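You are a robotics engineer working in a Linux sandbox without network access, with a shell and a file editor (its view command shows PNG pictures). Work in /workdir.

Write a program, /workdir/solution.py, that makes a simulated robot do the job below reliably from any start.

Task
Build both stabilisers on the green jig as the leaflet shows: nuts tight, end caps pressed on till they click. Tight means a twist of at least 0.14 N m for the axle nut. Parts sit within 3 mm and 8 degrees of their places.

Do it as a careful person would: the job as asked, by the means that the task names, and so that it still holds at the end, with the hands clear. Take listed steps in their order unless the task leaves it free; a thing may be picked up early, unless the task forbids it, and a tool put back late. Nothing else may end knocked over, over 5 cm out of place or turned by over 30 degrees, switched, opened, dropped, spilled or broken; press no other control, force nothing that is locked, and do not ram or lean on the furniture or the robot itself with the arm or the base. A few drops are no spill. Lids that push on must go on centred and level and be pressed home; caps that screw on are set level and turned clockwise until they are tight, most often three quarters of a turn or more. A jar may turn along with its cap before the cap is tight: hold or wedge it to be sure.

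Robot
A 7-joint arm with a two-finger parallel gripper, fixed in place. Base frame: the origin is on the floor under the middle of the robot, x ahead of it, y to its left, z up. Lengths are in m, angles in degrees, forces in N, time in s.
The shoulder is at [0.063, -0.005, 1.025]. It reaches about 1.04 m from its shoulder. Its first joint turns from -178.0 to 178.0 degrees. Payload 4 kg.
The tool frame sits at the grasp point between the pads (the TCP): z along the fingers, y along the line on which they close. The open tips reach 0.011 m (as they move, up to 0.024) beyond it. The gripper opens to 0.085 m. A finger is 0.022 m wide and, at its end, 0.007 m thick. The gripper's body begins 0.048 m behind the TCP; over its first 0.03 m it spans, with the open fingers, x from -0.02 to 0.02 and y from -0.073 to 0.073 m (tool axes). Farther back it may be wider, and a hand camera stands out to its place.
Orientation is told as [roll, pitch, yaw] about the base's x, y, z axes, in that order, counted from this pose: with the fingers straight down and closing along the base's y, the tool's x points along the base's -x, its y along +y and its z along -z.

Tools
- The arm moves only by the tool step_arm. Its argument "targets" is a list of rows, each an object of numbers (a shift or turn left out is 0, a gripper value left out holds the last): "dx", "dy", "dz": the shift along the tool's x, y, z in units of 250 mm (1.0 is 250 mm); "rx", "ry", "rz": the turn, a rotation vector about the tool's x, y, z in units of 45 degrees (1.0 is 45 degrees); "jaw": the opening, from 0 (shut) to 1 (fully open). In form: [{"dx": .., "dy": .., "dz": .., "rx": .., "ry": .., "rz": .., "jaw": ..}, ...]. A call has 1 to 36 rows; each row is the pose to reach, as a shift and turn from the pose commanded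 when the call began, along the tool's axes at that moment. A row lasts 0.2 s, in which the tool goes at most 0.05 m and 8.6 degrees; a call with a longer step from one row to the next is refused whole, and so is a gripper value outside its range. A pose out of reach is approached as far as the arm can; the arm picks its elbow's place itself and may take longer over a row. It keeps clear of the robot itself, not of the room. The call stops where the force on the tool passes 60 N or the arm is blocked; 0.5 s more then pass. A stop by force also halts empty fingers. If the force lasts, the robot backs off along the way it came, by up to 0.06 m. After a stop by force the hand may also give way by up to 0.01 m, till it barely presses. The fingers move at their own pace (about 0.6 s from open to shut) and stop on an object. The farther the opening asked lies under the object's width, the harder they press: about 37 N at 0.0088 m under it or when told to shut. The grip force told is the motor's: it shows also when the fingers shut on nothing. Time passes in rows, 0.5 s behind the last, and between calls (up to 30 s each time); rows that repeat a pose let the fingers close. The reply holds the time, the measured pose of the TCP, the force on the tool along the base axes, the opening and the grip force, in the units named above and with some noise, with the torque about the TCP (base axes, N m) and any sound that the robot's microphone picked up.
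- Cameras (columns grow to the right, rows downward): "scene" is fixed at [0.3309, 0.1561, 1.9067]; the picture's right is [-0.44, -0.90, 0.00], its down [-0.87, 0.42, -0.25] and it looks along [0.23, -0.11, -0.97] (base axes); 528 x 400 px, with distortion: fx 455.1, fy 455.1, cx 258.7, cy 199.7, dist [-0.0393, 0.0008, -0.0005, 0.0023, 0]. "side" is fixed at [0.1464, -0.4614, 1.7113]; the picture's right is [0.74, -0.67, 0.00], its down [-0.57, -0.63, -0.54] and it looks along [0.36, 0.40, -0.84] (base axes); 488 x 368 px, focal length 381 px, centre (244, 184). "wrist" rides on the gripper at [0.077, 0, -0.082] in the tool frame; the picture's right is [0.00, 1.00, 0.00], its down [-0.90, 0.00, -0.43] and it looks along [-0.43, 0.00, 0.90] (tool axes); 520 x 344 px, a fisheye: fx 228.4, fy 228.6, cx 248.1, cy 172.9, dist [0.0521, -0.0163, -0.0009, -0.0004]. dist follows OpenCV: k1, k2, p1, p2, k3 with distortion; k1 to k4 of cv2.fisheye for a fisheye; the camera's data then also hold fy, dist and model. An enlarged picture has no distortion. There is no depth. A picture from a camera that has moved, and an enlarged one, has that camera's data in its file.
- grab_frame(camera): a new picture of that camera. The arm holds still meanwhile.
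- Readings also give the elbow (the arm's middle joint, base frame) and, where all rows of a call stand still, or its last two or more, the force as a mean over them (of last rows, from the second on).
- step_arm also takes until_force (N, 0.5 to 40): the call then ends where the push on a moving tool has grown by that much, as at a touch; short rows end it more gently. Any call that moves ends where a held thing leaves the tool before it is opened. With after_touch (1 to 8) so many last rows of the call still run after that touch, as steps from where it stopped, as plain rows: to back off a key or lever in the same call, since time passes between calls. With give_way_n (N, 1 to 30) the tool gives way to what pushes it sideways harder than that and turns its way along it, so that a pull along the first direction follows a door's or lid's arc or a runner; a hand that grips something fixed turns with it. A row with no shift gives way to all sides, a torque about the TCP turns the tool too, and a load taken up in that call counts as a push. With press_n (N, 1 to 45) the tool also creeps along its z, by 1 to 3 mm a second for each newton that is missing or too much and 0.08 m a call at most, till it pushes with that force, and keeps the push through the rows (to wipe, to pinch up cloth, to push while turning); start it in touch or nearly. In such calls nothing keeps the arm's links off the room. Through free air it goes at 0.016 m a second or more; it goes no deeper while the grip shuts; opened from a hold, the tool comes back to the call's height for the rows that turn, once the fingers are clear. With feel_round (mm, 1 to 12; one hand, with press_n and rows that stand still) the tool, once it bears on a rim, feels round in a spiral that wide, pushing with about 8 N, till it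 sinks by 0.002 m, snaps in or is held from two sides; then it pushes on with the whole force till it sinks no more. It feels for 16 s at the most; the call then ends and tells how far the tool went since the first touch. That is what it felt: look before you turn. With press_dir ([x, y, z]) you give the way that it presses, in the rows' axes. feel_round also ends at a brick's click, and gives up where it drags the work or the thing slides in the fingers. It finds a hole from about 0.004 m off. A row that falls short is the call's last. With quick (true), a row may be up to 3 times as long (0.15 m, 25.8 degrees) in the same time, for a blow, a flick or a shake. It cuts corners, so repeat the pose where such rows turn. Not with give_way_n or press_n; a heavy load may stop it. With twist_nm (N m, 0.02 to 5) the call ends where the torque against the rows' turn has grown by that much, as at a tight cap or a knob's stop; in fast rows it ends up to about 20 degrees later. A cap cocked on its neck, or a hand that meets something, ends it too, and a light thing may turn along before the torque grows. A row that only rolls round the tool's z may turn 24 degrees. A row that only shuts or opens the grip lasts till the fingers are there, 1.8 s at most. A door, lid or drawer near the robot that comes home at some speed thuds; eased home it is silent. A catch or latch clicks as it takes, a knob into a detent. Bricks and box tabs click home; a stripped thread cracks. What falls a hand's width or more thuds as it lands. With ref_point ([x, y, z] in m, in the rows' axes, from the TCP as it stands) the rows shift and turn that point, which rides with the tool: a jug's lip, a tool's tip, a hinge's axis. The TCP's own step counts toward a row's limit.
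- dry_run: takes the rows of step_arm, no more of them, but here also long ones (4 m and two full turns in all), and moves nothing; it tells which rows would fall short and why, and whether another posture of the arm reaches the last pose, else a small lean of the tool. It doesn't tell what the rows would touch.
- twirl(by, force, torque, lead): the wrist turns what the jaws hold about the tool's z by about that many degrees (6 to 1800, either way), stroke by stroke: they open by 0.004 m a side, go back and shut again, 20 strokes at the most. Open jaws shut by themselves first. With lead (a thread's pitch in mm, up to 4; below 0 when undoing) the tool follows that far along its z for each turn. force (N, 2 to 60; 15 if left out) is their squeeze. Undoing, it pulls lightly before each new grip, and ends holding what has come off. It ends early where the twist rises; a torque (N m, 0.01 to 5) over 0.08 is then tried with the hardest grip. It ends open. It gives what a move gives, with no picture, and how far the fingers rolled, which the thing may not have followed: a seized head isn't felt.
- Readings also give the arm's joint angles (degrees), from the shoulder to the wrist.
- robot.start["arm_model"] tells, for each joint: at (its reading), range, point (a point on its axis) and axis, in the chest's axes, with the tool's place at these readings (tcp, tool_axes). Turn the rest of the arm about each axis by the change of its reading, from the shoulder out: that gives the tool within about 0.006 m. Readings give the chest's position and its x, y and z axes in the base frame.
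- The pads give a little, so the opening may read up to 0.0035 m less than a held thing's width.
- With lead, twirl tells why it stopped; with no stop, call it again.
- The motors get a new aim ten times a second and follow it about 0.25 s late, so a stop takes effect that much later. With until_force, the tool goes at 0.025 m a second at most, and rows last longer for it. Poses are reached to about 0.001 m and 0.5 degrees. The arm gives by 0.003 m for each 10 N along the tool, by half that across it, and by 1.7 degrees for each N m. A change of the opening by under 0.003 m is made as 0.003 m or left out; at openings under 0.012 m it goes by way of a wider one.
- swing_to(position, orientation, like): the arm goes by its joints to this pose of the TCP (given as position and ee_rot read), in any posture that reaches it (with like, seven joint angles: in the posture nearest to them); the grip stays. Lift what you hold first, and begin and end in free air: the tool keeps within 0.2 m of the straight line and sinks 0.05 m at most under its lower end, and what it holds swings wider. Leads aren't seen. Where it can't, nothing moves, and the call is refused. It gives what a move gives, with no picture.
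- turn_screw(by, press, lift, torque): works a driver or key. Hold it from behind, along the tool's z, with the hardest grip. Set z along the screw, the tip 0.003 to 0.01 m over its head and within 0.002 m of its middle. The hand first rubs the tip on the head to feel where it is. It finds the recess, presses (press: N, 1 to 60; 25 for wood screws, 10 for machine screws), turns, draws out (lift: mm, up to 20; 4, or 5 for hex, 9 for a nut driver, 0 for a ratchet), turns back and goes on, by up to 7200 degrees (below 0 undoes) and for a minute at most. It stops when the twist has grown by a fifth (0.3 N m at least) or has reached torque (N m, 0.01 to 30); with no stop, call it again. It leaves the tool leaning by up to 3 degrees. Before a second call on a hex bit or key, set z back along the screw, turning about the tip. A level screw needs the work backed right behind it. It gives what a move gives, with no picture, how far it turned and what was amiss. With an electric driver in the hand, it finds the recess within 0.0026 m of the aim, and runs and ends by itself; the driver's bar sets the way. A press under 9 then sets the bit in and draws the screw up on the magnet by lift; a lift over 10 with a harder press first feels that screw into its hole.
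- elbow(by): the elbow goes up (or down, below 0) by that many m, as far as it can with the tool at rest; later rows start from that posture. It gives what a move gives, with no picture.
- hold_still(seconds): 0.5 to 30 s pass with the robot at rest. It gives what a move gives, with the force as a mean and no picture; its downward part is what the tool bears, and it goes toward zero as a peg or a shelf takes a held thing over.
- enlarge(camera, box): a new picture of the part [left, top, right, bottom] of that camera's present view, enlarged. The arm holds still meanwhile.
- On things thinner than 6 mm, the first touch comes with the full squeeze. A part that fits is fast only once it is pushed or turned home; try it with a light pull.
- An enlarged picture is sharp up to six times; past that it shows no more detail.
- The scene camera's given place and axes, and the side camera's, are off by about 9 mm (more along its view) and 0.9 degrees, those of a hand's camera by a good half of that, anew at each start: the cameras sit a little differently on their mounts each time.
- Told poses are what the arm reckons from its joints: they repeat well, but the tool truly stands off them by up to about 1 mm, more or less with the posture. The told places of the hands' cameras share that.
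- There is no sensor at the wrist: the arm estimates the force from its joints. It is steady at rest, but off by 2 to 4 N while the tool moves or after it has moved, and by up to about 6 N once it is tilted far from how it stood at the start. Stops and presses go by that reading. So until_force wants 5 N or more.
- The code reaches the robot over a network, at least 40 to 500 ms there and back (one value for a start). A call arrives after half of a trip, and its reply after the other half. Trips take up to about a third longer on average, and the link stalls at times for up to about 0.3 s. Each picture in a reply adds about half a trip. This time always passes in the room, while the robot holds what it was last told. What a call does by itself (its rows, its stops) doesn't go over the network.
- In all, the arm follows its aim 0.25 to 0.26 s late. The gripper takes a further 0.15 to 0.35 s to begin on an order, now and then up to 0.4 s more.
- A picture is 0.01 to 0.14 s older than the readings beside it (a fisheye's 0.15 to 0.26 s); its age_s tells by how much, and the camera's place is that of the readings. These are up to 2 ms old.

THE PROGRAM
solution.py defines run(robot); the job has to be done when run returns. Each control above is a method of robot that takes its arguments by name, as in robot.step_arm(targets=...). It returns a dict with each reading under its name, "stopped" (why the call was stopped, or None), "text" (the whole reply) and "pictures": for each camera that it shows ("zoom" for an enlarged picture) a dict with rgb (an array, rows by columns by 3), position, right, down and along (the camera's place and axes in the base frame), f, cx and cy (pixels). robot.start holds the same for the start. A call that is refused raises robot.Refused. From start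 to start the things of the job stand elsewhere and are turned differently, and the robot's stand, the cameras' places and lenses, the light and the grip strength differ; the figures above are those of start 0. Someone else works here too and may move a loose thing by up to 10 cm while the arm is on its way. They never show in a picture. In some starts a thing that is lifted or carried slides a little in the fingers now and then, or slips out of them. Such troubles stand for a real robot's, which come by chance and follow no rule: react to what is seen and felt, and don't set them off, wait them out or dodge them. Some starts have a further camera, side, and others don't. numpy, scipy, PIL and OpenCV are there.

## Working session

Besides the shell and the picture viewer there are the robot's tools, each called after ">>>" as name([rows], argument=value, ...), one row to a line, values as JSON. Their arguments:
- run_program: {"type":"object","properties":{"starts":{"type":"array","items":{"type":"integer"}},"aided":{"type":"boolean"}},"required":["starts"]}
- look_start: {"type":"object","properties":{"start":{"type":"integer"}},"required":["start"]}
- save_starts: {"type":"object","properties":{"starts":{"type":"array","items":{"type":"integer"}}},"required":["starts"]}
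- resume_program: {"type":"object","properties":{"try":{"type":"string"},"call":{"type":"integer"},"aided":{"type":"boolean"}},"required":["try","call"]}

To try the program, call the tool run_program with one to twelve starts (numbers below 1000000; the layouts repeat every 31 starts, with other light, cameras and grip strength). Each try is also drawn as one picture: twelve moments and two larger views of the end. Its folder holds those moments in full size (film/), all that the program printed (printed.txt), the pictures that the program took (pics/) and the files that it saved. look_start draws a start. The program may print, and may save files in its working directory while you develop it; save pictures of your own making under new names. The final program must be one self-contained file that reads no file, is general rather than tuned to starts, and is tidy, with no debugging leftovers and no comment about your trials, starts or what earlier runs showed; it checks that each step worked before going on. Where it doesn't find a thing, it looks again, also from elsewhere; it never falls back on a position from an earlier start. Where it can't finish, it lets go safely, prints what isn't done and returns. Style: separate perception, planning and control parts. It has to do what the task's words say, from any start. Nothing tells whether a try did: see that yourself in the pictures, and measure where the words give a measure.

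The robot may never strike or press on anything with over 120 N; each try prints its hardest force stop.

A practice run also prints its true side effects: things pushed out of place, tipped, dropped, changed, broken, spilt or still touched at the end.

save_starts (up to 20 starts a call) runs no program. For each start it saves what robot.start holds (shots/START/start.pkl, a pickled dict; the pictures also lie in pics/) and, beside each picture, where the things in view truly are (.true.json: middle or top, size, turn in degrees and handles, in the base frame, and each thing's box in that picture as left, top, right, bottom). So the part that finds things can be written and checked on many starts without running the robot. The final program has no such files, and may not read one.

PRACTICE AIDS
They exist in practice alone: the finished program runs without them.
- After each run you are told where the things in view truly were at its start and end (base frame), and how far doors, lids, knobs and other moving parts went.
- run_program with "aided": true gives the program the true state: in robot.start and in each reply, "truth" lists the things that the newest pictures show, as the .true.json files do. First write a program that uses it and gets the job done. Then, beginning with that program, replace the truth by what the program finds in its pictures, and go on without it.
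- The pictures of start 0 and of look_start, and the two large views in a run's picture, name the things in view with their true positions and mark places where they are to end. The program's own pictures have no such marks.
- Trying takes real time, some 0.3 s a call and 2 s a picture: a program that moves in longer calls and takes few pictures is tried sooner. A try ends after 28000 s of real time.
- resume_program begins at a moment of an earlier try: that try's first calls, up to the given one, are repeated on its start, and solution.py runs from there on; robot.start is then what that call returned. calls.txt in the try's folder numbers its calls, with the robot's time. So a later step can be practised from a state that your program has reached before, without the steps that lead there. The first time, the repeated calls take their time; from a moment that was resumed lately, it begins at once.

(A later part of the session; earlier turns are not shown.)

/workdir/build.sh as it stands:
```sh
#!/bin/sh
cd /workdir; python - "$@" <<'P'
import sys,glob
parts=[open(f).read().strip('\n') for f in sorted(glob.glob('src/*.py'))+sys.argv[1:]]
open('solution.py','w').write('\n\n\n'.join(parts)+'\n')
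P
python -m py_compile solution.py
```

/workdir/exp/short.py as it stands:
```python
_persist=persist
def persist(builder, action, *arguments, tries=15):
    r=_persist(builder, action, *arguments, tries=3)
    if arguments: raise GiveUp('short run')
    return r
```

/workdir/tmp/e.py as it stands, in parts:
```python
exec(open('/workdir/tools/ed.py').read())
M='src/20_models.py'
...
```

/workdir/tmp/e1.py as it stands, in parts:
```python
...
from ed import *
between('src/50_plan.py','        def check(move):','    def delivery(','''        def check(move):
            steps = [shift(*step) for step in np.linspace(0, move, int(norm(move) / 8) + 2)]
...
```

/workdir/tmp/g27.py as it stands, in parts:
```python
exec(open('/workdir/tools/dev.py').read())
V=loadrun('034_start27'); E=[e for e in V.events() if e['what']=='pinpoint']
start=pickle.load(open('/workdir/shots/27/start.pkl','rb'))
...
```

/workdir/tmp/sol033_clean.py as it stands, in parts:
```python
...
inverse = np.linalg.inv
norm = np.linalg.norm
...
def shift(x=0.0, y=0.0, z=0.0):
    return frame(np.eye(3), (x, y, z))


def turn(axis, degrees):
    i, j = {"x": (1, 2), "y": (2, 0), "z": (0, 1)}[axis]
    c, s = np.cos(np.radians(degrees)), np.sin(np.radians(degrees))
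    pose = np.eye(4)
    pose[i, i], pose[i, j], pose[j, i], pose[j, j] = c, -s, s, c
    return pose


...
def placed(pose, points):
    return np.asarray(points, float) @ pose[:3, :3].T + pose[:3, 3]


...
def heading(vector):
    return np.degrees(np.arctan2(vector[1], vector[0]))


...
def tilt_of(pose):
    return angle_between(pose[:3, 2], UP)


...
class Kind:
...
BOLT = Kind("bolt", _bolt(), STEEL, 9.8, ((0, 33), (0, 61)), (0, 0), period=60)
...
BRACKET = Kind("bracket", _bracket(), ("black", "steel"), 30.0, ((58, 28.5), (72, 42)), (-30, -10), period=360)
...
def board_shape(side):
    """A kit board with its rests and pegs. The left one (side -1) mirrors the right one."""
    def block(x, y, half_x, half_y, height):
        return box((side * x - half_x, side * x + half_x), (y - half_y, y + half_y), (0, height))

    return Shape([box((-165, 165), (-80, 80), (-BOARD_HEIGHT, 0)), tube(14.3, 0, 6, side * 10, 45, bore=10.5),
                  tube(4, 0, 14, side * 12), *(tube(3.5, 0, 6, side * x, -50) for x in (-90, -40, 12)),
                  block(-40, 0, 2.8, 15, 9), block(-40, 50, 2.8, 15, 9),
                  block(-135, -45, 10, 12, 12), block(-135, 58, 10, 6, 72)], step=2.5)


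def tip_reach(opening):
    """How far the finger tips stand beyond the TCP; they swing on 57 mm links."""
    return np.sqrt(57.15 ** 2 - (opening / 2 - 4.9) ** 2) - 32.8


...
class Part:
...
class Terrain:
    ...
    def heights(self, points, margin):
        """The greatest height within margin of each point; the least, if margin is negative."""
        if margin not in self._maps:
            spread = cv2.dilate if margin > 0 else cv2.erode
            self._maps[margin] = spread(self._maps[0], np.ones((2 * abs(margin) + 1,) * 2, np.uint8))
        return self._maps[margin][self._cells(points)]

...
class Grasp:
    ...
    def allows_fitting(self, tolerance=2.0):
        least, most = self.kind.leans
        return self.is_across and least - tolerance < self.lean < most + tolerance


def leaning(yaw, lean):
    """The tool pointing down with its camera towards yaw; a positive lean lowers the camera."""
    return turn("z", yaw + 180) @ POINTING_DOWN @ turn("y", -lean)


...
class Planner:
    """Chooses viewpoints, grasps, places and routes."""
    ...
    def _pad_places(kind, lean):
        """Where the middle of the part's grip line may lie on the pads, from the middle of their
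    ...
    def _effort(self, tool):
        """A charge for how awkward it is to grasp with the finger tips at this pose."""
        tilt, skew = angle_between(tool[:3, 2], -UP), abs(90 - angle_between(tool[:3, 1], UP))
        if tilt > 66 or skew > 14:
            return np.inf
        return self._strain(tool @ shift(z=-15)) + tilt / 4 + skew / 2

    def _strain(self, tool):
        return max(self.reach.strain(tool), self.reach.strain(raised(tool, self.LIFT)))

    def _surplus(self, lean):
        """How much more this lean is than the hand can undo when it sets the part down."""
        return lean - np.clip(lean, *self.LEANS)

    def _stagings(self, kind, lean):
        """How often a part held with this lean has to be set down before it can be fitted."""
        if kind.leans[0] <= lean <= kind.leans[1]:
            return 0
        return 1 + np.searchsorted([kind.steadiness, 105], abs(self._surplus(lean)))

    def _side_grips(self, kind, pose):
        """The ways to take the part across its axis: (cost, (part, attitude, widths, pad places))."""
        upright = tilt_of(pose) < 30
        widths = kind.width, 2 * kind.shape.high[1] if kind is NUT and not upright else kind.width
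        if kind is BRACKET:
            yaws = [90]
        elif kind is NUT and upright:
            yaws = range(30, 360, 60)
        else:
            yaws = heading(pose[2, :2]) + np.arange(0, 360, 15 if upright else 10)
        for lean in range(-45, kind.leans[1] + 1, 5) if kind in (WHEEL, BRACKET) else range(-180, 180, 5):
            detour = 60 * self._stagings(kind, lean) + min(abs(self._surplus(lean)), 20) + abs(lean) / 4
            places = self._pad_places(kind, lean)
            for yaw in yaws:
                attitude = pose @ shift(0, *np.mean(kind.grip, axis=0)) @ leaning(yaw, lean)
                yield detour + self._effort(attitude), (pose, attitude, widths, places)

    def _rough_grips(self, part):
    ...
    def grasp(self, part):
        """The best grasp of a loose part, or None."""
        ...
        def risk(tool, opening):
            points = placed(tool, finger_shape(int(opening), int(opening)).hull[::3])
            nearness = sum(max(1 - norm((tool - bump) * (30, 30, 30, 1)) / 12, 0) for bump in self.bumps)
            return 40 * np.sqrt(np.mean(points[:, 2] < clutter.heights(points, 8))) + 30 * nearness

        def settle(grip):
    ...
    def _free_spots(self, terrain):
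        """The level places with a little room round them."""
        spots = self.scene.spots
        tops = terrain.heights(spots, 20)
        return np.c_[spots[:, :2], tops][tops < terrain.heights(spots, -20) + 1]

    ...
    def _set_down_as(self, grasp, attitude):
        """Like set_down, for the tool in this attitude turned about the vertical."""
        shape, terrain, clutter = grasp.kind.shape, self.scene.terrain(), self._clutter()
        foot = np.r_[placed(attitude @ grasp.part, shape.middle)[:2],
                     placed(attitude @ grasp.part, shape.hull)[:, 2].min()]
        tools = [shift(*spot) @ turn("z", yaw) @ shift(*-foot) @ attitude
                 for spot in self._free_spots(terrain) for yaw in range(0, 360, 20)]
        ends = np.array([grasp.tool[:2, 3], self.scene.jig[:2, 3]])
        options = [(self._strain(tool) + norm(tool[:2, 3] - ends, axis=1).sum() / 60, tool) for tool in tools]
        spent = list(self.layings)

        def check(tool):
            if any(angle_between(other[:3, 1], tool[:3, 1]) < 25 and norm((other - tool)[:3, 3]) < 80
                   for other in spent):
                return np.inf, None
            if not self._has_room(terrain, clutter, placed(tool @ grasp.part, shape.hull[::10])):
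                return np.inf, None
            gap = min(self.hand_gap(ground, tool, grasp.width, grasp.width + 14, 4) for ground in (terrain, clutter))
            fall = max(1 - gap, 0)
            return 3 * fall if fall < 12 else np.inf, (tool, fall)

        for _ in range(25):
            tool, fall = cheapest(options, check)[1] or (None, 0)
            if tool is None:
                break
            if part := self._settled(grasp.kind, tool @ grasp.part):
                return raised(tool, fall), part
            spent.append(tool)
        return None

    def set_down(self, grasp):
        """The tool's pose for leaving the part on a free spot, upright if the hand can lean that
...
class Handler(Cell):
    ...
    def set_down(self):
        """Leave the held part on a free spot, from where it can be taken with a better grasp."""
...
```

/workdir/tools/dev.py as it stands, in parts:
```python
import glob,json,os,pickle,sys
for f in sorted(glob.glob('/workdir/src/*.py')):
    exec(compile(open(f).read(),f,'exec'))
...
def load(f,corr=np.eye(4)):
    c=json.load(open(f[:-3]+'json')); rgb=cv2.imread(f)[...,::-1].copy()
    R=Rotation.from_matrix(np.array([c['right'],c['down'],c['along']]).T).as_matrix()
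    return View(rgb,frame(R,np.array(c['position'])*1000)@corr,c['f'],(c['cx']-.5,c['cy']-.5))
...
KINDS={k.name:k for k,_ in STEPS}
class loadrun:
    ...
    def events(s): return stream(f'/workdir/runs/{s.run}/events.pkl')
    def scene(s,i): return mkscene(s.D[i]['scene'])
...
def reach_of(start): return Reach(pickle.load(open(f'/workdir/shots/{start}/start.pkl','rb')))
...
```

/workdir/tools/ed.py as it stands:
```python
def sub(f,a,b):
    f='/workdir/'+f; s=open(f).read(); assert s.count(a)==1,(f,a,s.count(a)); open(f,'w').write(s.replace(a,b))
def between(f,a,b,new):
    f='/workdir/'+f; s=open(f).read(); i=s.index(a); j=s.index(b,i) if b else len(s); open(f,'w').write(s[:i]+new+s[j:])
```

View /workdir/tmp/a.png

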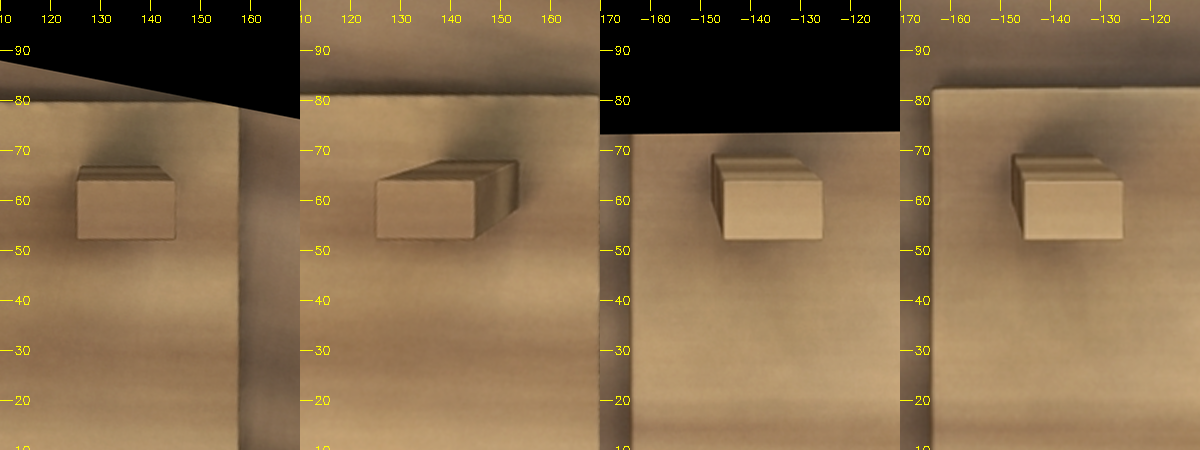

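```bash
cd /workdir; ls src; cp -r src tmp/src033; python - <<'P'
exec(open('/workdir/tools/ed.py').read())
import glob,os
F={os.path.basename(f)[:2]:'src/'+os.path.basename(f) for f in glob.glob('/workdir/src/*.py')}
def find(a):
    r=[f for f in F.values() if a in open('/workdir/'+f).read()]; assert len(r)==1,(a,r); return r[0]
def S(a,b): sub(find(a),a,b)
S("block(-135, -45, 10, 12, 12)","block(-135, -50, 10, 20, 12)")
S("""            detour = 60 * self._stagings(kind, lean) + min(abs(self._surplus(lean)), 20) + abs(lean) / 4
            places = self._pad_places(kind, lean)
            for yaw in yaws:
                attitude = pose @ shift(0, *np.mean(kind.grip, axis=0)) @ leaning(yaw, lean)
                yield detour + self._effort(attitude), (pose, attitude, widths, places)
""","""            stagings, places = self._stagings(kind, lean), self._pad_places(kind, lean)
            detour = 60 * stagings + min(abs(self._surplus(lean)), 20) + abs(lean) / 4
            # A bolt that is only to be stood up may also be taken nearer to its head or its tip.
            for yaw, offset in itertools.product(yaws, (0, -16, 16) if kind is BOLT and stagings else (0,)):
                attitude = pose @ shift(0, *np.mean(kind.grip, axis=0)) @ shift(z=offset) @ leaning(yaw, lean)
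                yield detour + abs(offset) / 3 + self._effort(attitude), (pose, attitude, widths, places)
""")
S("""            return 40 * np.sqrt(np.mean(points[:, 2] < clutter.heights(points, 8))) + 30 * nearness
""","""            buried = points[:, 2] < clutter.heights(points, 12)
            return 10 * buried.any() + 40 * np.sqrt(buried.mean()) + 30 * nearness
""")
S("""        tools = [shift(*spot) @ turn("z", yaw) @ shift(*-foot) @ attitude
                 for spot in self._free_spots(terrain) for yaw in range(0, 360, 20)]
        ends = np.array([grasp.tool[:2, 3], self.scene.jig[:2, 3]])
        options = [(self._strain(tool) + norm(tool[:2, 3] - ends, axis=1).sum() / 60, tool) for tool in tools]
        spent = list(self.layings)
""","""        ends = np.array([grasp.tool[:2, 3], self.scene.jig[:2, 3]])
        options, spent = [], list(self.layings)
        for spot in self._free_spots(terrain):
            outboard = max(self.LANE - placed(inverse(self.scene.jig), spot)[1], 0)
            charge = norm(spot[:2] - ends, axis=1).sum() / 60 + outboard / 10
            tools = [shift(*spot) @ turn("z", yaw) @ shift(*-foot) @ attitude for yaw in range(0, 360, 20)]
            options += [(charge + self._strain(tool), tool) for tool in tools]
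""")
P
awk 'length>120' src/*.py; python tmp/g27.py
cat > tmp/reg.py <<'P'
import sys,pickle,glob
src=sys.argv[1]
exec(open('/workdir/tools/dev.py').read().replace('/workdir/src/',src+'/'))
out={}
for run in sorted(glob.glob('/workdir/runs/032_*')+glob.glob('/workdir/runs/029_*')+glob.glob('/workdir/runs/034_*')):
    run=run.split('/')[-1]; V=loadrun(run); R=reach_of(int(run.split('start')[1])%31)
    for n,e in enumerate(V.events()):
        if e['what']!='pinpoint' or e['score']<.36: continue
        sc=V.scene(e['views'][-1]); B=inverse(sc.jig); pl=Planner(R,sc); k=KINDS[e['kind']]; new=Part(k,e['pose'])
        c=[p for p in sc.loose if p.kind is k]
        if not c: continue
        part=min(c,key=lambda p:norm(p.middle-new.middle)); part.pose=e['pose']
        near=len(sc.clutter) and norm((sc.clutter-part.middle)[:,:2],axis=1).min()<70
        rest=min(norm(placed(P,(s*135,-50,0))-part.middle) for s,(_,P) in zip((1,-1),sc.boards))<60
        if not(near or rest or (tilt_of(part.pose)>20) or (k is BRACKET and n%4==0)): continue
        g=pl.grasp(part); sd=None
        if g and not g.allows_fitting():
            r=pl.set_down(g); sd=r and (placed(B,r[1].middle).round().tolist(),round(tilt_of(r[1].pose)))
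        out[run,e['views'][-1],k.name,n]=(placed(B,part.middle).round().tolist(),round(tilt_of(part.pose)),g and (round(g.lean),round(heading((B@g.tool)[:3,0])),(inverse(g.part)@shift(z=tip_reach(g.width)))[:3,3].round().tolist(),round(g.opening)),sd)
pickle.dump(out,open(sys.argv[2],'wb'))
P
export OMP_NUM_THREADS=1 OPENBLAS_NUM_THREADS=1; time (python tmp/reg.py /workdir/tmp/src033 tmp/r_old.pkl & python tmp/reg.py /workdir/src tmp/r_new.pkl; wait); python - <<'P'
import pickle
a,b=(pickle.load(open(f'/workdir/tmp/r_{n}.pkl','rb')) for n in('old','new'))
print(len(a))
for k in a:
    if a[k]!=b[k]: print(k,a[k][:2],'\n    ',a[k][2:],'\n    ',b[k][2:])
P
```

```text
00_head.py
10_geometry.py
20_models.py
30_fit.py
40_scene.py
42_calibrate.py
44_find.py
50_plan.py
60_arm.py
65_cell.py
70_job.py
clutter y from 28.000005401758813
1.1604368686676025
  lean -65 z [-0.15  0.16 -0.97] op 25.8 tips [[-442.0, -11.0, -4.0], [-442.0, 11.0, 0.0]] into shirt None shank held [20 35]
  set down [-220.   80.   22.] 0.0 1.530174970626831
clutter y from 28.000005401758813
1.2406396865844727
  lean -65 z [-0.16  0.19 -0.97] op 25.8 tips [[-442.0, 27.0, 21.0], [-444.0, 48.0, 25.0]] into shirt -2.5 shank held [62 81]
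  set down [-220.   60.   22.] 0.0 2.3098397254943848
clutter y from 35.99997311560287
1.3007774353027344
  lean -65 z [-0.16  0.19 -0.97] op 25.8 tips [[-442.0, 9.0, 6.0], [-444.0, 31.0, 11.0]] into shirt 2.7 shank held [36 58]
  set down [-240.   20.   22.] 0.0 1.4918606281280518
  lean -60 z [-0.15  0.11 -0.98] op 25.8 tips [[-443.0, -1.0, -3.0], [-445.0, 21.0, -1.0]] into shirt None shank held [23 46]
  lean -65 z [-0.16  0.19 -0.97] op 25.8 tips [[-441.0, 21.0, 21.0], [-443.0, 42.0, 26.0]] into shirt -4.3 shank held [66 74]
  lean -65 z [-0.16  0.19 -0.97] op 25.8 tips [[-443.0, 35.0, 21.0], [-444.0, 57.0, 26.0]] into shirt -2.3 shank held [67 87]
  lean -60 z [-0.15  0.11 -0.98] op 25.8 tips [[-441.0, -18.0, -5.0], [-443.0, 4.0, -3.0]] into shirt None shank held [20 26]
  lean -65 z [-0.16  0.19 -0.97] op 25.8 tips [[-441.0, 10.0, 14.0], [-443.0, 32.0, 19.0]] into shirt 0.1 shank held [55 61]
68
('029_start156', 92, 'nut', 74) ([-240.0, -170.0, -4.0], 0) 
     ((5, 102, [-0.0, -0.0, 1.0], 33), None) 
     ((5, 42, [-0.0, 0.0, 1.0], 25), None)
('029_start156', 96, 'nut', 75) ([-241.0, -170.0, -5.0], 0) 
     ((10, 102, [-6.0, -3.0, 2.0], 33), None) 
     ((10, 42, [-1.0, 0.0, 2.0], 25), None)
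('029_start156', 114, 'nut', 76) ([-240.0, -170.0, -5.0], 0) 
     ((5, 102, [-6.0, -3.0, 2.0], 33), None) 
     ((0, -138, [-0.0, 0.0, 1.0], 25), None)
('029_start161', 59, 'spacer', 38) ([-243.0, 80.0, -17.0], 0) 
     ((-20, 115, [3.0, 2.0, 5.0], 35), None) 
     ((-20, 115, [1.0, 0.0, 5.0], 35), None)
('029_start199', 25, 'bolt', 0) ([-348.0, -259.0, -15.0], 97) 
     ((-65, -94, [-0.0, -0.0, 47.0], 26), ([-140.0, -140.0, 22.0], 0)) 
     ((-65, -94, [2.0, 1.0, 30.0], 26), ([-420.0, -160.0, 34.0], 0))
('029_start199', 25, 'bolt', 1) ([-348.0, -259.0, -15.0], 97) 
     ((-65, -94, [-0.0, -0.0, 47.0], 26), ([-140.0, -140.0, 22.0], 0)) 
     ((-65, -89, [0.0, 0.0, 22.0], 26), ([400.0, -80.0, 34.0], 0))
('032_start31013', 25, 'bolt', 0) ([-348.0, -258.0, -16.0], 99) 
     ((-65, -94, [-1.0, -0.0, 41.0], 26), ([-140.0, -140.0, 22.0], 0)) 
     ((-65, -89, [-1.0, -0.0, 23.0], 26), ([400.0, -80.0, 34.0], 0))
('032_start31013', 25, 'bolt', 1) ([-348.0, -259.0, -15.0], 98) 
     ((-65, -94, [-1.0, -0.0, 44.0], 26), ([-140.0, -140.0, 22.0], 0)) 
     ((-65, -94, [2.0, 0.0, 30.0], 26), ([-420.0, -160.0, 34.0], 0))
('032_start62013', 26, 'bolt', 0) ([-348.0, -259.0, -15.0], 98) 
     ((-65, -94, [-0.0, -0.0, 47.0], 26), ([-140.0, -140.0, 22.0], 0)) 
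     ((-65, -89, [0.0, 0.0, 22.0], 26), ([400.0, -80.0, 34.0], 0))
('032_start62013', 26, 'bolt', 1) ([-348.0, -258.0, -16.0], 98) 
     ((-65, -94, [-1.0, -0.0, 44.0], 26), ([-140.0, -140.0, 22.0], 0)) 
     ((-65, -94, [2.0, 0.0, 30.0], 26), ([-420.0, -160.0, 34.0], 0))
('032_start62015', 26, 'bolt', 0) ([-415.0, 7.0, 10.0], 58) 
     ((-75, 107, [4.0, 0.0, 46.0], 26), ([-280.0, 0.0, -11.0], 98)) 
     ((-70, 111, [5.0, 1.0, 29.0], 26), ([-280.0, 0.0, -11.0], 98))
('032_start62015', 30, 'bolt', 2) ([-278.0, 6.0, -12.0], 95) 
     ((-65, 2, [2.0, -1.0, 37.0], 26), ([-120.0, -140.0, 22.0], 0)) 
     ((-65, 2, [4.0, -2.0, 29.0], 26), ([200.0, 20.0, 22.0], 0))
('032_start62015', 30, 'bolt', 3) ([-278.0, 6.0, -13.0], 95) 
     ((-65, 2, [2.0, -1.0, 37.0], 26), ([-120.0, -140.0, 22.0], 0)) 
     ((-65, 2, [4.0, -2.0, 29.0], 26), ([200.0, 20.0, 22.0], 0))
('032_start93001', 84, 'nut', 68) ([-240.0, -171.0, -4.0], 0) 
     ((5, 102, [-0.0, -0.0, 1.0], 33), None) 
     ((10, 42, [2.0, -1.0, 2.0], 25), None)
('032_start93001', 88, 'nut', 69) ([-240.0, -171.0, -4.0], 0) 
     ((5, 102, [-0.0, -0.0, 1.0], 33), None) 
     ((0, -138, [-3.0, 1.0, 1.0], 25), None)
('032_start93001', 106, 'nut', 70) ([-240.0, -171.0, -4.0], 0) 
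     ((5, 102, [-0.0, -0.0, 1.0], 33), None) 
     ((5, 42, [-0.0, 0.0, 1.0], 25), None)
('034_start27', 25, 'bolt', 0) ([-441.0, 16.0, 12.0], 55) 
     ((-65, 92, [5.0, -1.0, 45.0], 26), ([-240.0, 40.0, 22.0], 0)) 
     ((-65, 92, [3.0, -0.0, 23.0], 26), ([-220.0, 80.0, 22.0], 0))
('034_start27', 25, 'bolt', 1) ([-441.0, 16.0, 12.0], 55) 
     ((-65, 92, [5.0, -1.0, 45.0], 26), ([-240.0, 40.0, 22.0], 0)) 
     ((-65, 92, [3.0, -0.0, 23.0], 26), ([-220.0, 80.0, 22.0], 0))
('034_start27', 29, 'bolt', 2) ([-443.0, 16.0, 11.0], 54) 
     ((-65, 94, [5.0, 1.0, 45.0], 26), ([-220.0, 60.0, 22.0], 0)) 
     ((-60, 95, [2.0, 0.0, 23.0], 26), ([-380.0, -60.0, 34.0], 0))
('034_start27', 29, 'bolt', 3) ([-443.0, 16.0, 12.0], 54) 
     ((-65, 94, [5.0, 1.0, 45.0], 26), ([-220.0, 60.0, 22.0], 0)) 
     ((-60, 95, [2.0, 0.0, 21.0], 26), ([-380.0, -60.0, 34.0], 0))
('034_start27', 47, 'bolt', 4) ([-442.0, 16.0, 11.0], 53) 
     ((-65, 94, [5.0, 1.0, 45.0], 26), ([-220.0, 60.0, 22.0], 0)) 
     ((-60, 95, [2.0, 0.0, 21.0], 26), ([-380.0, -60.0, 34.0], 0))
('034_start27', 47, 'bolt', 5) ([-442.0, 16.0, 12.0], 53) 
     ((-65, 94, [5.0, 1.0, 45.0], 26), ([-220.0, 60.0, 22.0], 0)) 
     ((-60, 95, [2.0, 0.0, 21.0], 26), ([-380.0, -60.0, 34.0], 0))
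('034_start29', 25, 'bolt', 0) ([-393.0, -243.0, -15.0], 97) 
     ((-65, -90, [-0.0, -0.0, 47.0], 26), ([-260.0, -220.0, 22.0], 0)) 
     ((-65, -90, [2.0, 1.0, 30.0], 26), ([-420.0, -160.0, 34.0], 0))
('034_start29', 25, 'bolt', 1) ([-393.0, -243.0, -14.0], 96) 
     ((-65, -90, [1.0, 0.0, 47.0], 26), ([-400.0, -160.0, 34.0], 0)) 
     ((-65, -90, [2.0, 1.0, 30.0], 26), ([-420.0, -160.0, 34.0], 0))
real	2m14.011s
user	3m49.165s
sys	0m3.716s
```

```bash
cd /workdir; python - <<'P'
exec(open('/workdir/tools/ed.py').read())
sub('src/50_plan.py',"detour + abs(offset) / 3 +","detour + 11 * bool(offset) +")
sub('src/50_plan.py',"(0, -16, 16)","(0, -14, 14)")
P
export OMP_NUM_THREADS=1 OPENBLAS_NUM_THREADS=1; sed -i 's/if not(near or rest/if k is not BOLT or not(near or rest/' tmp/reg.py; (python tmp/g27.py & python tmp/reg.py /workdir/src tmp/r_new.pkl; wait); python - <<'P'
import pickle
a,b=(pickle.load(open(f'/workdir/tmp/r_{n}.pkl','rb')) for n in('old','new'))
print(len(b))
for k in b:
    if a[k]!=b[k]: print(k,a[k][:2],'\n    ',a[k][2:],'\n    ',b[k][2:])
P
```

```text
clutter y from 28.000005401758813
1.1393985748291016
  lean -65 z [-0.15  0.16 -0.97] op 25.8 tips [[-442.0, -9.0, -2.0], [-442.0, 13.0, 1.0]] into shirt None shank held [22 37]
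  set down [-220.   80.   22.] 0.0 1.5402591228485107
clutter y from 28.000005401758813
1.2201275825500488
  lean -65 z [-0.16  0.19 -0.97] op 25.8 tips [[-442.0, 25.0, 21.0], [-444.0, 47.0, 25.0]] into shirt -2.9 shank held [62 79]
  set down [-220.   60.   22.] 0.0 2.234894037246704
clutter y from 35.99997311560287
1.2865426540374756
  lean -65 z [-0.16  0.19 -0.97] op 25.8 tips [[-442.0, 9.0, 6.0], [-444.0, 31.0, 11.0]] into shirt 2.7 shank held [36 58]
  set down [-240.   20.   22.] 0.0 1.4639205932617188
  lean -60 z [-0.15  0.11 -0.98] op 25.8 tips [[-443.0, 0.0, -2.0], [-445.0, 22.0, 0.0]] into shirt None shank held [25 48]
  lean -65 z [-0.16  0.19 -0.97] op 25.8 tips [[-442.0, 16.0, 14.0], [-443.0, 37.0, 19.0]] into shirt 1.3 shank held [53 67]
  lean -65 z [-0.16  0.19 -0.97] op 25.8 tips [[-443.0, 33.0, 21.0], [-444.0, 55.0, 26.0]] into shirt -2.1 shank held [65 87]
  lean -60 z [-0.15  0.11 -0.98] op 25.8 tips [[-441.0, -16.0, -4.0], [-443.0, 5.0, -2.0]] into shirt None shank held [22 28]
  lean -65 z [-0.16  0.19 -0.97] op 25.8 tips [[-441.0, 1.0, 7.0], [-443.0, 22.0, 12.0]] into shirt None shank held [43 49]
19
('032_start31013', 25, 'bolt', 0) ([-348.0, -258.0, -16.0], 99) 
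     ((-65, -94, [-1.0, -0.0, 41.0], 26), ([-140.0, -140.0, 22.0], 0)) 
     ((-65, -94, [1.0, 0.0, 33.0], 26), ([-420.0, -160.0, 34.0], 0))
('032_start31013', 25, 'bolt', 1) ([-348.0, -259.0, -15.0], 98) 
     ((-65, -94, [-1.0, -0.0, 44.0], 26), ([-140.0, -140.0, 22.0], 0)) 
     ((-65, -94, [2.0, 0.0, 32.0], 26), ([-420.0, -160.0, 34.0], 0))
('032_start62013', 26, 'bolt', 1) ([-348.0, -258.0, -16.0], 98) 
     ((-65, -94, [-1.0, -0.0, 44.0], 26), ([-140.0, -140.0, 22.0], 0)) 
     ((-65, -89, [-1.0, -0.0, 27.0], 26), ([-420.0, -160.0, 34.0], 0))
('032_start62015', 26, 'bolt', 0) ([-415.0, 7.0, 10.0], 58) 
     ((-75, 107, [4.0, 0.0, 46.0], 26), ([-280.0, 0.0, -11.0], 98)) 
     ((-75, 107, [3.0, 0.0, 40.0], 26), ([-280.0, 0.0, -11.0], 98))
('032_start62015', 30, 'bolt', 2) ([-278.0, 6.0, -12.0], 95) 
     ((-65, 2, [2.0, -1.0, 37.0], 26), ([-120.0, -140.0, 22.0], 0)) 
     ((-65, 2, [4.0, -2.0, 31.0], 26), ([20.0, -140.0, 22.0], 0))
('032_start62015', 30, 'bolt', 3) ([-278.0, 6.0, -13.0], 95) 
     ((-65, 2, [2.0, -1.0, 37.0], 26), ([-120.0, -140.0, 22.0], 0)) 
     ((-65, 2, [4.0, -2.0, 31.0], 26), ([20.0, -140.0, 22.0], 0))
('034_start27', 25, 'bolt', 0) ([-441.0, 16.0, 12.0], 55) 
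     ((-65, 92, [5.0, -1.0, 45.0], 26), ([-240.0, 40.0, 22.0], 0)) 
     ((-65, 92, [3.0, -0.0, 25.0], 26), ([-220.0, 80.0, 22.0], 0))
('034_start27', 25, 'bolt', 1) ([-441.0, 16.0, 12.0], 55) 
     ((-65, 92, [5.0, -1.0, 45.0], 26), ([-240.0, 40.0, 22.0], 0)) 
     ((-65, 92, [3.0, -0.0, 25.0], 26), ([-220.0, 80.0, 22.0], 0))
('034_start27', 29, 'bolt', 2) ([-443.0, 16.0, 11.0], 54) 
     ((-65, 94, [5.0, 1.0, 45.0], 26), ([-220.0, 60.0, 22.0], 0)) 
     ((-60, 95, [2.0, 0.0, 23.0], 26), ([-380.0, -60.0, 34.0], 0))
('034_start27', 29, 'bolt', 3) ([-443.0, 16.0, 12.0], 54) 
     ((-65, 94, [5.0, 1.0, 45.0], 26), ([-220.0, 60.0, 22.0], 0)) 
     ((-60, 95, [2.0, 0.0, 23.0], 26), ([-380.0, -60.0, 34.0], 0))
('034_start27', 47, 'bolt', 4) ([-442.0, 16.0, 11.0], 53) 
     ((-65, 94, [5.0, 1.0, 45.0], 26), ([-220.0, 60.0, 22.0], 0)) 
     ((-60, 95, [2.0, 0.0, 23.0], 26), ([-380.0, -60.0, 34.0], 0))
('034_start27', 47, 'bolt', 5) ([-442.0, 16.0, 12.0], 53) 
     ((-65, 94, [5.0, 1.0, 45.0], 26), ([-220.0, 60.0, 22.0], 0)) 
     ((-60, 95, [2.0, 0.0, 23.0], 26), ([-380.0, -60.0, 34.0], 0))
('034_start29', 25, 'bolt', 0) ([-393.0, -243.0, -15.0], 97) 
     ((-65, -90, [-0.0, -0.0, 47.0], 26), ([-260.0, -220.0, 22.0], 0)) 
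     ((-65, -90, [-0.0, -0.0, 47.0], 26), ([-140.0, -140.0, 22.0], 0))
('034_start29', 25, 'bolt', 1) ([-393.0, -243.0, -14.0], 96) 
     ((-65, -90, [1.0, 0.0, 47.0], 26), ([-400.0, -160.0, 34.0], 0)) 
     ((-65, -90, [1.0, 0.0, 47.0], 26), ([-140.0, -140.0, 22.0], 0))
```

```bash
cd /workdir; ./build.sh exp/devhead.py exp/short.py
```

```text
(no output)
```

>>> run_program(starts=[27,58,89,60,44,46,54], aided=true)

```text
start 27: the program ran to its end; ended at 186 s after 102 calls; force stops 0; side effects: none; picture: runs/038_start27/film.png
truly, at the start (base frame, m): stabiliser jig middle [0.565, 0.12, 0.818], turned -90.0 degrees; axle bolt middle [0.581, 0.562, 0.774], turned 28.0 degrees; brass bush middle [0.461, 0.459, 0.771], turned -90.0 degrees; stabiliser wheel middle [0.428, 0.581, 0.77], turned 78.0 degrees; wide washer middle [0.51, 0.407, 0.762], turned -90.0 degrees; wide washer middle [0.46, 0.407, 0.762], turned -90.0 degrees; spacer middle [0.699, 0.396, 0.746], turned -164.0 degrees; cranked bracket middle [0.469, 0.312, 0.796], turned -90.0 degrees; axle bolt middle [0.319, -0.213, 0.784], turned -108.0 degrees; brass bush middle [0.452, -0.225, 0.771], turned -93.0 degrees; stabiliser wheel middle [0.423, -0.358, 0.77], turned 95.0 degrees; wide washer middle [0.505, -0.176, 0.762], turned -93.0 degrees; wide washer middle [0.455, -0.173, 0.762], turned -93.0 degrees; spacer middle [0.397, 0.117, 0.746], turned -174.0 degrees; cranked bracket middle [0.469, -0.079, 0.796], turned -93.0 degrees; axle nut middle [0.356, 0.223, 0.745], turned -143.0 degrees
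truly, at the end (base frame, m): stabiliser jig middle [0.565, 0.12, 0.818], turned -90.0 degrees; axle bolt middle [0.518, 0.192, 0.807], turned 149.0 degrees; brass bush middle [0.461, 0.459, 0.771], turned -90.0 degrees; stabiliser wheel middle [0.428, 0.581, 0.77], turned 78.0 degrees; wide washer middle [0.51, 0.407, 0.762], turned -90.0 degrees; wide washer middle [0.46, 0.407, 0.762], turned -90.0 degrees; spacer middle [0.699, 0.396, 0.746], turned -164.0 degrees; cranked bracket middle [0.469, 0.312, 0.796], turned -90.0 degrees; axle bolt middle [0.319, -0.213, 0.784], turned -108.0 degrees; brass bush middle [0.452, -0.225, 0.771], turned -93.0 degrees; stabiliser wheel middle [0.423, -0.358, 0.77], turned 95.0 degrees; wide washer middle [0.505, -0.176, 0.762], turned -93.0 degrees; wide washer middle [0.455, -0.173, 0.762], turned -93.0 degrees; spacer middle [0.397, 0.117, 0.746], turned -174.0 degrees; cranked bracket middle [0.469, -0.079, 0.796], turned -93.0 degrees; axle nut middle [0.356, 0.223, 0.745], turned -143.0 degrees
Stopped, because short run.
Not done: left bolt, right bolt, left bush, right bush, left wheel, right wheel, left washer, right washer, left spacer, right spacer, left bracket, right bracket, left washer, right washer, left nut, right nut, left cap, right cap

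start 58: the program ran to its end; ended at 194 s after 104 calls; force stops 0; side effects: none; picture: runs/038_start58/film.png
truly, at the start (base frame, m): stabiliser jig middle [0.565, 0.12, 0.818], turned -90.0 degrees; axle bolt middle [0.581, 0.562, 0.774], turned 28.0 degrees; brass bush middle [0.461, 0.459, 0.771], turned -90.0 degrees; stabiliser wheel middle [0.428, 0.581, 0.77], turned 78.0 degrees; wide washer middle [0.51, 0.407, 0.762], turned -90.0 degrees; wide washer middle [0.46, 0.407, 0.762], turned -90.0 degrees; spacer middle [0.699, 0.396, 0.746], turned -164.0 degrees; cranked bracket middle [0.469, 0.312, 0.796], turned -90.0 degrees; axle bolt middle [0.319, -0.213, 0.784], turned -108.0 degrees; brass bush middle [0.452, -0.225, 0.771], turned -93.0 degrees; stabiliser wheel middle [0.423, -0.358, 0.77], turned 95.0 degrees; wide washer middle [0.505, -0.176, 0.762], turned -93.0 degrees; wide washer middle [0.455, -0.173, 0.762], turned -93.0 degrees; spacer middle [0.397, 0.117, 0.746], turned -174.0 degrees; cranked bracket middle [0.469, -0.079, 0.796], turned -93.0 degrees; axle nut middle [0.356, 0.223, 0.745], turned -143.0 degrees
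truly, at the end (base frame, m): stabiliser jig middle [0.565, 0.12, 0.818], turned -90.0 degrees; axle bolt middle [0.518, 0.192, 0.807], turned 91.0 degrees; brass bush middle [0.461, 0.459, 0.771], turned -90.0 degrees; stabiliser wheel middle [0.428, 0.581, 0.77], turned 78.0 degrees; wide washer middle [0.51, 0.407, 0.762], turned -90.0 degrees; wide washer middle [0.46, 0.407, 0.762], turned -90.0 degrees; spacer middle [0.699, 0.396, 0.746], turned -164.0 degrees; cranked bracket middle [0.469, 0.312, 0.796], turned -90.0 degrees; axle bolt middle [0.319, -0.213, 0.784], turned -108.0 degrees; brass bush middle [0.452, -0.225, 0.771], turned -93.0 degrees; stabiliser wheel middle [0.423, -0.358, 0.77], turned 95.0 degrees; wide washer middle [0.505, -0.176, 0.762], turned -93.0 degrees; wide washer middle [0.455, -0.173, 0.762], turned -93.0 degrees; spacer middle [0.397, 0.117, 0.746], turned -174.0 degrees; cranked bracket middle [0.469, -0.079, 0.796], turned -93.0 degrees; axle nut middle [0.356, 0.223, 0.745], turned -143.0 degrees
Stopped, because short run.
Not done: left bolt, right bolt, left bush, right bush, left wheel, right wheel, left washer, right washer, left spacer, right spacer, left bracket, right bracket, left washer, right washer, left nut, right nut, left cap, right cap

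start 89: the program ran to its end; ended at 193 s after 102 calls; force stops 0; side effects: none; picture: runs/038_start89/film.png
truly, at the start (base frame, m): stabiliser jig middle [0.565, 0.12, 0.818], turned -90.0 degrees; axle bolt middle [0.581, 0.562, 0.774], turned 28.0 degrees; brass bush middle [0.461, 0.459, 0.771], turned -90.0 degrees; stabiliser wheel middle [0.429, 0.581, 0.77], turned 78.0 degrees; wide washer middle [0.51, 0.407, 0.762], turned -90.0 degrees; wide washer middle [0.46, 0.407, 0.762], turned -90.0 degrees; spacer middle [0.699, 0.396, 0.746], turned -164.0 degrees; cranked bracket middle [0.469, 0.312, 0.796], turned -90.0 degrees; axle bolt middle [0.319, -0.213, 0.784], turned -108.0 degrees; brass bush middle [0.452, -0.226, 0.771], turned -93.0 degrees; stabiliser wheel middle [0.422, -0.358, 0.77], turned 95.0 degrees; wide washer middle [0.505, -0.176, 0.762], turned -93.0 degrees; wide washer middle [0.455, -0.174, 0.762], turned -93.0 degrees; spacer middle [0.398, 0.117, 0.746], turned -174.0 degrees; cranked bracket middle [0.469, -0.079, 0.796], turned -93.0 degrees; axle nut middle [0.356, 0.223, 0.745], turned -143.0 degrees
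truly, at the end (base frame, m): stabiliser jig middle [0.565, 0.12, 0.818], turned -90.0 degrees; axle bolt middle [0.518, 0.192, 0.807], turned 91.0 degrees; brass bush middle [0.461, 0.459, 0.771], turned -90.0 degrees; stabiliser wheel middle [0.429, 0.581, 0.77], turned 78.0 degrees; wide washer middle [0.51, 0.407, 0.762], turned -90.0 degrees; wide washer middle [0.46, 0.407, 0.762], turned -90.0 degrees; spacer middle [0.699, 0.396, 0.746], turned -164.0 degrees; cranked bracket middle [0.469, 0.312, 0.796], turned -90.0 degrees; axle bolt middle [0.319, -0.213, 0.784], turned -108.0 degrees; brass bush middle [0.452, -0.226, 0.771], turned -93.0 degrees; stabiliser wheel middle [0.422, -0.358, 0.77], turned 95.0 degrees; wide washer middle [0.505, -0.176, 0.762], turned -93.0 degrees; wide washer middle [0.455, -0.174, 0.762], turned -93.0 degrees; spacer middle [0.398, 0.117, 0.746], turned -174.0 degrees; cranked bracket middle [0.469, -0.079, 0.796], turned -93.0 degrees; axle nut middle [0.356, 0.223, 0.745], turned -143.0 degrees
Stopped, because short run.
Not done: left bolt, right bolt, left bush, right bush, left wheel, right wheel, left washer, right washer, left spacer, right spacer, left bracket, right bracket, left washer, right washer, left nut, right nut, left cap, right cap

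start 60: the program ran to its end; ended at 197 s after 101 calls; force stops 0; side effects: none; picture: runs/038_start60/film.png
truly, at the start (base frame, m): stabiliser jig middle [0.456, 0.484, 0.818], turned -45.0 degrees; axle bolt middle [0.007, 0.592, 0.748], turned -47.0 degrees; brass bush middle [0.125, 0.664, 0.771], turned -41.0 degrees; stabiliser wheel middle [0.026, 0.794, 0.769], turned 176.0 degrees; wide washer middle [0.197, 0.667, 0.762], turned -41.0 degrees; wide washer middle [0.165, 0.63, 0.762], turned -41.0 degrees; spacer middle [0.27, 0.4, 0.746], turned 92.0 degrees; cranked bracket middle [0.242, 0.574, 0.796], turned -41.0 degrees; axle bolt middle [0.553, 0.023, 0.784], turned 19.0 degrees; brass bush middle [0.617, 0.154, 0.771], turned -45.0 degrees; stabiliser wheel middle [0.679, 0.092, 0.77], turned -45.0 degrees; wide washer middle [0.615, 0.226, 0.762], turned -45.0 degrees; wide washer middle [0.58, 0.191, 0.762], turned -45.0 degrees; spacer middle [0.457, 0.157, 0.746], turned 73.0 degrees; cranked bracket middle [0.519, 0.264, 0.796], turned -45.0 degrees; axle nut middle [0.318, 0.729, 0.745], turned -2.0 degrees
truly, at the end (base frame, m): stabiliser jig middle [0.456, 0.484, 0.818], turned -45.0 degrees; axle bolt middle [0.372, 0.502, 0.807], turned -105.0 degrees; brass bush middle [0.125, 0.664, 0.771], turned -41.0 degrees; stabiliser wheel middle [0.026, 0.794, 0.769], turned 176.0 degrees; wide washer middle [0.197, 0.667, 0.762], turned -41.0 degrees; wide washer middle [0.165, 0.63, 0.762], turned -41.0 degrees; spacer middle [0.27, 0.4, 0.746], turned 92.0 degrees; cranked bracket middle [0.242, 0.574, 0.796], turned -41.0 degrees; axle bolt middle [0.553, 0.023, 0.784], turned 19.0 degrees; brass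 bush middle [0.617, 0.154, 0.771], turned -45.0 degrees; stabiliser wheel middle [0.679, 0.092, 0.77], turned -45.0 degrees; wide washer middle [0.615, 0.226, 0.762], turned -45.0 degrees; wide washer middle [0.58, 0.191, 0.762], turned -45.0 degrees; spacer middle [0.457, 0.157, 0.746], turned 73.0 degrees; cranked bracket middle [0.519, 0.264, 0.796], turned -45.0 degrees; axle nut middle [0.318, 0.729, 0.745], turned -2.0 degrees
Stopped, because short run.
Not done: left bolt, right bolt, left bush, right bush, left wheel, right wheel, left washer, right washer, left spacer, right spacer, left bracket, right bracket, left washer, right washer, left nut, right nut, left cap, right cap

start 44: the program ran to its end; ended at 196 s after 104 calls; force stops 0; side effects: none; picture: runs/038_start44/film.png
truly, at the start (base frame, m): stabiliser jig middle [0.456, 0.484, 0.818], turned -45.0 degrees; axle bolt middle [0.028, 0.549, 0.747], turned -78.0 degrees; brass bush middle [0.124, 0.651, 0.771], turned -48.0 degrees; stabiliser wheel middle [-0.009, 0.75, 0.769], turned 68.0 degrees; wide washer middle [0.196, 0.647, 0.762], turned -48.0 degrees; wide washer middle [0.159, 0.613, 0.762], turned -48.0 degrees; spacer middle [0.277, 0.414, 0.746], turned 176.0 degrees; cranked bracket middle [0.229, 0.549, 0.796], turned -48.0 degrees; axle bolt middle [0.414, 0.335, 0.784], turned 70.0 degrees; brass bush middle [0.617, 0.154, 0.771], turned -45.0 degrees; stabiliser wheel middle [0.614, 0.02, 0.768], turned 61.0 degrees; wide washer middle [0.615, 0.226, 0.762], turned -45.0 degrees; wide washer middle [0.58, 0.191, 0.762], turned -45.0 degrees; spacer middle [0.472, 0.147, 0.746], turned -14.0 degrees; cranked bracket middle [0.519, 0.264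, 0.796], turned -45.0 degrees; axle nut middle [0.071, 0.501, 0.745], turned 153.0 degrees
truly, at the end (base frame, m): stabiliser jig middle [0.456, 0.484, 0.818], turned -45.0 degrees; axle bolt middle [0.372, 0.502, 0.807], turned -105.0 degrees; brass bush middle [0.124, 0.651, 0.771], turned -48.0 degrees; stabiliser wheel middle [-0.009, 0.75, 0.769], turned 68.0 degrees; wide washer middle [0.196, 0.647, 0.762], turned -48.0 degrees; wide washer middle [0.159, 0.613, 0.762], turned -48.0 degrees; spacer middle [0.277, 0.414, 0.746], turned 176.0 degrees; cranked bracket middle [0.23, 0.549, 0.796], turned -48.0 degrees; axle bolt middle [0.414, 0.335, 0.784], turned 70.0 degrees; brass bush middle [0.617, 0.154, 0.771], turned -45.0 degrees; stabiliser wheel middle [0.614, 0.02, 0.768], turned 61.0 degrees; wide washer middle [0.615, 0.226, 0.762], turned -45.0 degrees; wide washer middle [0.58, 0.191, 0.762], turned -45.0 degrees; spacer middle [0.472, 0.147, 0.746], turned -14.0 degrees; cranked bracket middle [0.519, 0.264, 0.796], turned -45.0 degrees; axle nut middle [0.071, 0.501, 0.745], turned 153.0 degrees
Stopped, because short run.
Not done: left bolt, right bolt, left bush, right bush, left wheel, right wheel, left washer, right washer, left spacer, right spacer, left bracket, right bracket, left washer, right washer, left nut, right nut, left cap, right cap

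start 46: the program ran to its end; ended at 297 s after 126 calls; force stops 0; side effects: none; picture: runs/038_start46/film.png
truly, at the start (base frame, m): stabiliser jig middle [0.456, 0.484, 0.818], turned -45.0 degrees; axle bolt middle [0.168, 0.783, 0.77], turned 62.0 degrees; brass bush middle [0.129, 0.636, 0.771], turned -46.0 degrees; stabiliser wheel middle [0.017, 0.784, 0.766], turned 38.0 degrees; wide washer middle [0.201, 0.634, 0.762], turned -46.0 degrees; wide washer middle [0.165, 0.599, 0.762], turned -46.0 degrees; spacer middle [0.15, 0.446, 0.746], turned -22.0 degrees; cranked bracket middle [0.238, 0.537, 0.796], turned -46.0 degrees; axle bolt middle [0.451, 0.126, 0.784], turned 22.0 degrees; brass bush middle [0.619, 0.161, 0.771], turned -42.0 degrees; stabiliser wheel middle [0.684, 0.102, 0.77], turned -42.0 degrees; wide washer middle [0.613, 0.233, 0.762], turned -42.0 degrees; wide washer middle [0.58, 0.195, 0.762], turned -42.0 degrees; spacer middle [0.56, 0.081, 0.749], turned -42.0 degrees; cranked bracket middle [0.515, 0.266, 0.796], turned -42.0 degrees; axle nut middle [0.274, 0.335, 0.745], turned -71.0 degrees
truly, at the end (base frame, m): stabiliser jig middle [0.456, 0.484, 0.818], turned -45.0 degrees; axle bolt middle [0.372, 0.502, 0.807], turned -165.0 degrees; brass bush middle [0.129, 0.636, 0.771], turned -46.0 degrees; stabiliser wheel middle [0.017, 0.784, 0.766], turned 38.0 degrees; wide washer middle [0.201, 0.634, 0.762], turned -46.0 degrees; wide washer middle [0.165, 0.599, 0.762], turned -46.0 degrees; spacer middle [0.15, 0.446, 0.746], turned -22.0 degrees; cranked bracket middle [0.238, 0.537, 0.796], turned -46.0 degrees; axle bolt middle [0.451, 0.126, 0.784], turned 22.0 degrees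; brass bush middle [0.619, 0.161, 0.771], turned -42.0 degrees; stabiliser wheel middle [0.684, 0.102, 0.77], turned -42.0 degrees; wide washer middle [0.613, 0.233, 0.762], turned -42.0 degrees; wide washer middle [0.58, 0.195, 0.762], turned -42.0 degrees; spacer middle [0.56, 0.081, 0.749], turned -42.0 degrees; cranked bracket middle [0.515, 0.266, 0.796], turned -42.0 degrees; axle nut middle [0.274, 0.335, 0.745], turned -71.0 degrees
Stopped, because short run.
Not done: left bolt, right bolt, left bush, right bush, left wheel, right wheel, left washer, right washer, left spacer, right spacer, left bracket, right bracket, left washer, right washer, left nut, right nut, left cap, right cap

start 54: the program ran to its end; ended at 302 s after 136 calls; force stops 0; side effects: none; picture: runs/038_start54/film.png
truly, at the start (base frame, m): stabiliser jig middle [0.456, 0.484, 0.818], turned -45.0 degrees; axle bolt middle [0.298, 0.681, 0.748], turned -13.0 degrees; brass bush middle [0.135, 0.64, 0.771], turned -45.0 degrees; stabiliser wheel middle [0.077, 0.739, 0.77], turned 170.0 degrees; wide washer middle [0.207, 0.639, 0.762], turned -45.0 degrees; wide washer middle [0.171, 0.603, 0.762], turned -45.0 degrees; spacer middle [0.248, 0.412, 0.746], turned -62.0 degrees; cranked bracket middle [0.245, 0.542, 0.796], turned -45.0 degrees; axle bolt middle [0.373, 0.256, 0.784], turned -20.0 degrees; brass bush middle [0.622, 0.157, 0.771], turned -44.0 degrees; stabiliser wheel middle [0.73, 0.026, 0.768], turned 31.0 degrees; wide washer middle [0.619, 0.229, 0.762], turned -44.0 degrees; wide washer middle [0.584, 0.193, 0.762], turned -44.0 degrees; spacer middle [0.51, 0.103, 0.746], turned -121.0 degrees; cranked bracket middle [0.521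, 0.265, 0.796], turned -44.0 degrees; axle nut middle [0.08, 0.544, 0.745], turned -25.0 degrees
truly, at the end (base frame, m): stabiliser jig middle [0.456, 0.484, 0.818], turned -45.0 degrees; axle bolt middle [0.372, 0.502, 0.807], turned -45.0 degrees; brass bush middle [0.135, 0.64, 0.771], turned -45.0 degrees; stabiliser wheel middle [0.077, 0.739, 0.77], turned 170.0 degrees; wide washer middle [0.207, 0.639, 0.762], turned -45.0 degrees; wide washer middle [0.171, 0.603, 0.762], turned -45.0 degrees; spacer middle [0.248, 0.412, 0.746], turned -62.0 degrees; cranked bracket middle [0.245, 0.542, 0.796], turned -45.0 degrees; axle bolt middle [0.373, 0.256, 0.784], turned -20.0 degrees; brass bush middle [0.622, 0.157, 0.771], turned -44.0 degrees; stabiliser wheel middle [0.73, 0.026, 0.768], turned 31.0 degrees; wide washer middle [0.619, 0.229, 0.762], turned -44.0 degrees; wide washer middle [0.584, 0.193, 0.762], turned -44.0 degrees; spacer middle [0.51, 0.103, 0.746], turned -121.0 degrees; cranked bracket middle [0.521, 0.265, 0.796], turned -44.0 degrees; axle nut middle [0.08, 0.544, 0.745], turned -25.0 degrees
Trying again: the bolt slipped out of the fingers.
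Stopped, because short run.
Not done: left bolt, right bolt, left bush, right bush, left wheel, right wheel, left washer, right washer, left spacer, right spacer, left bracket, right bracket, left washer, right washer, left nut, right nut, left cap, right cap
```

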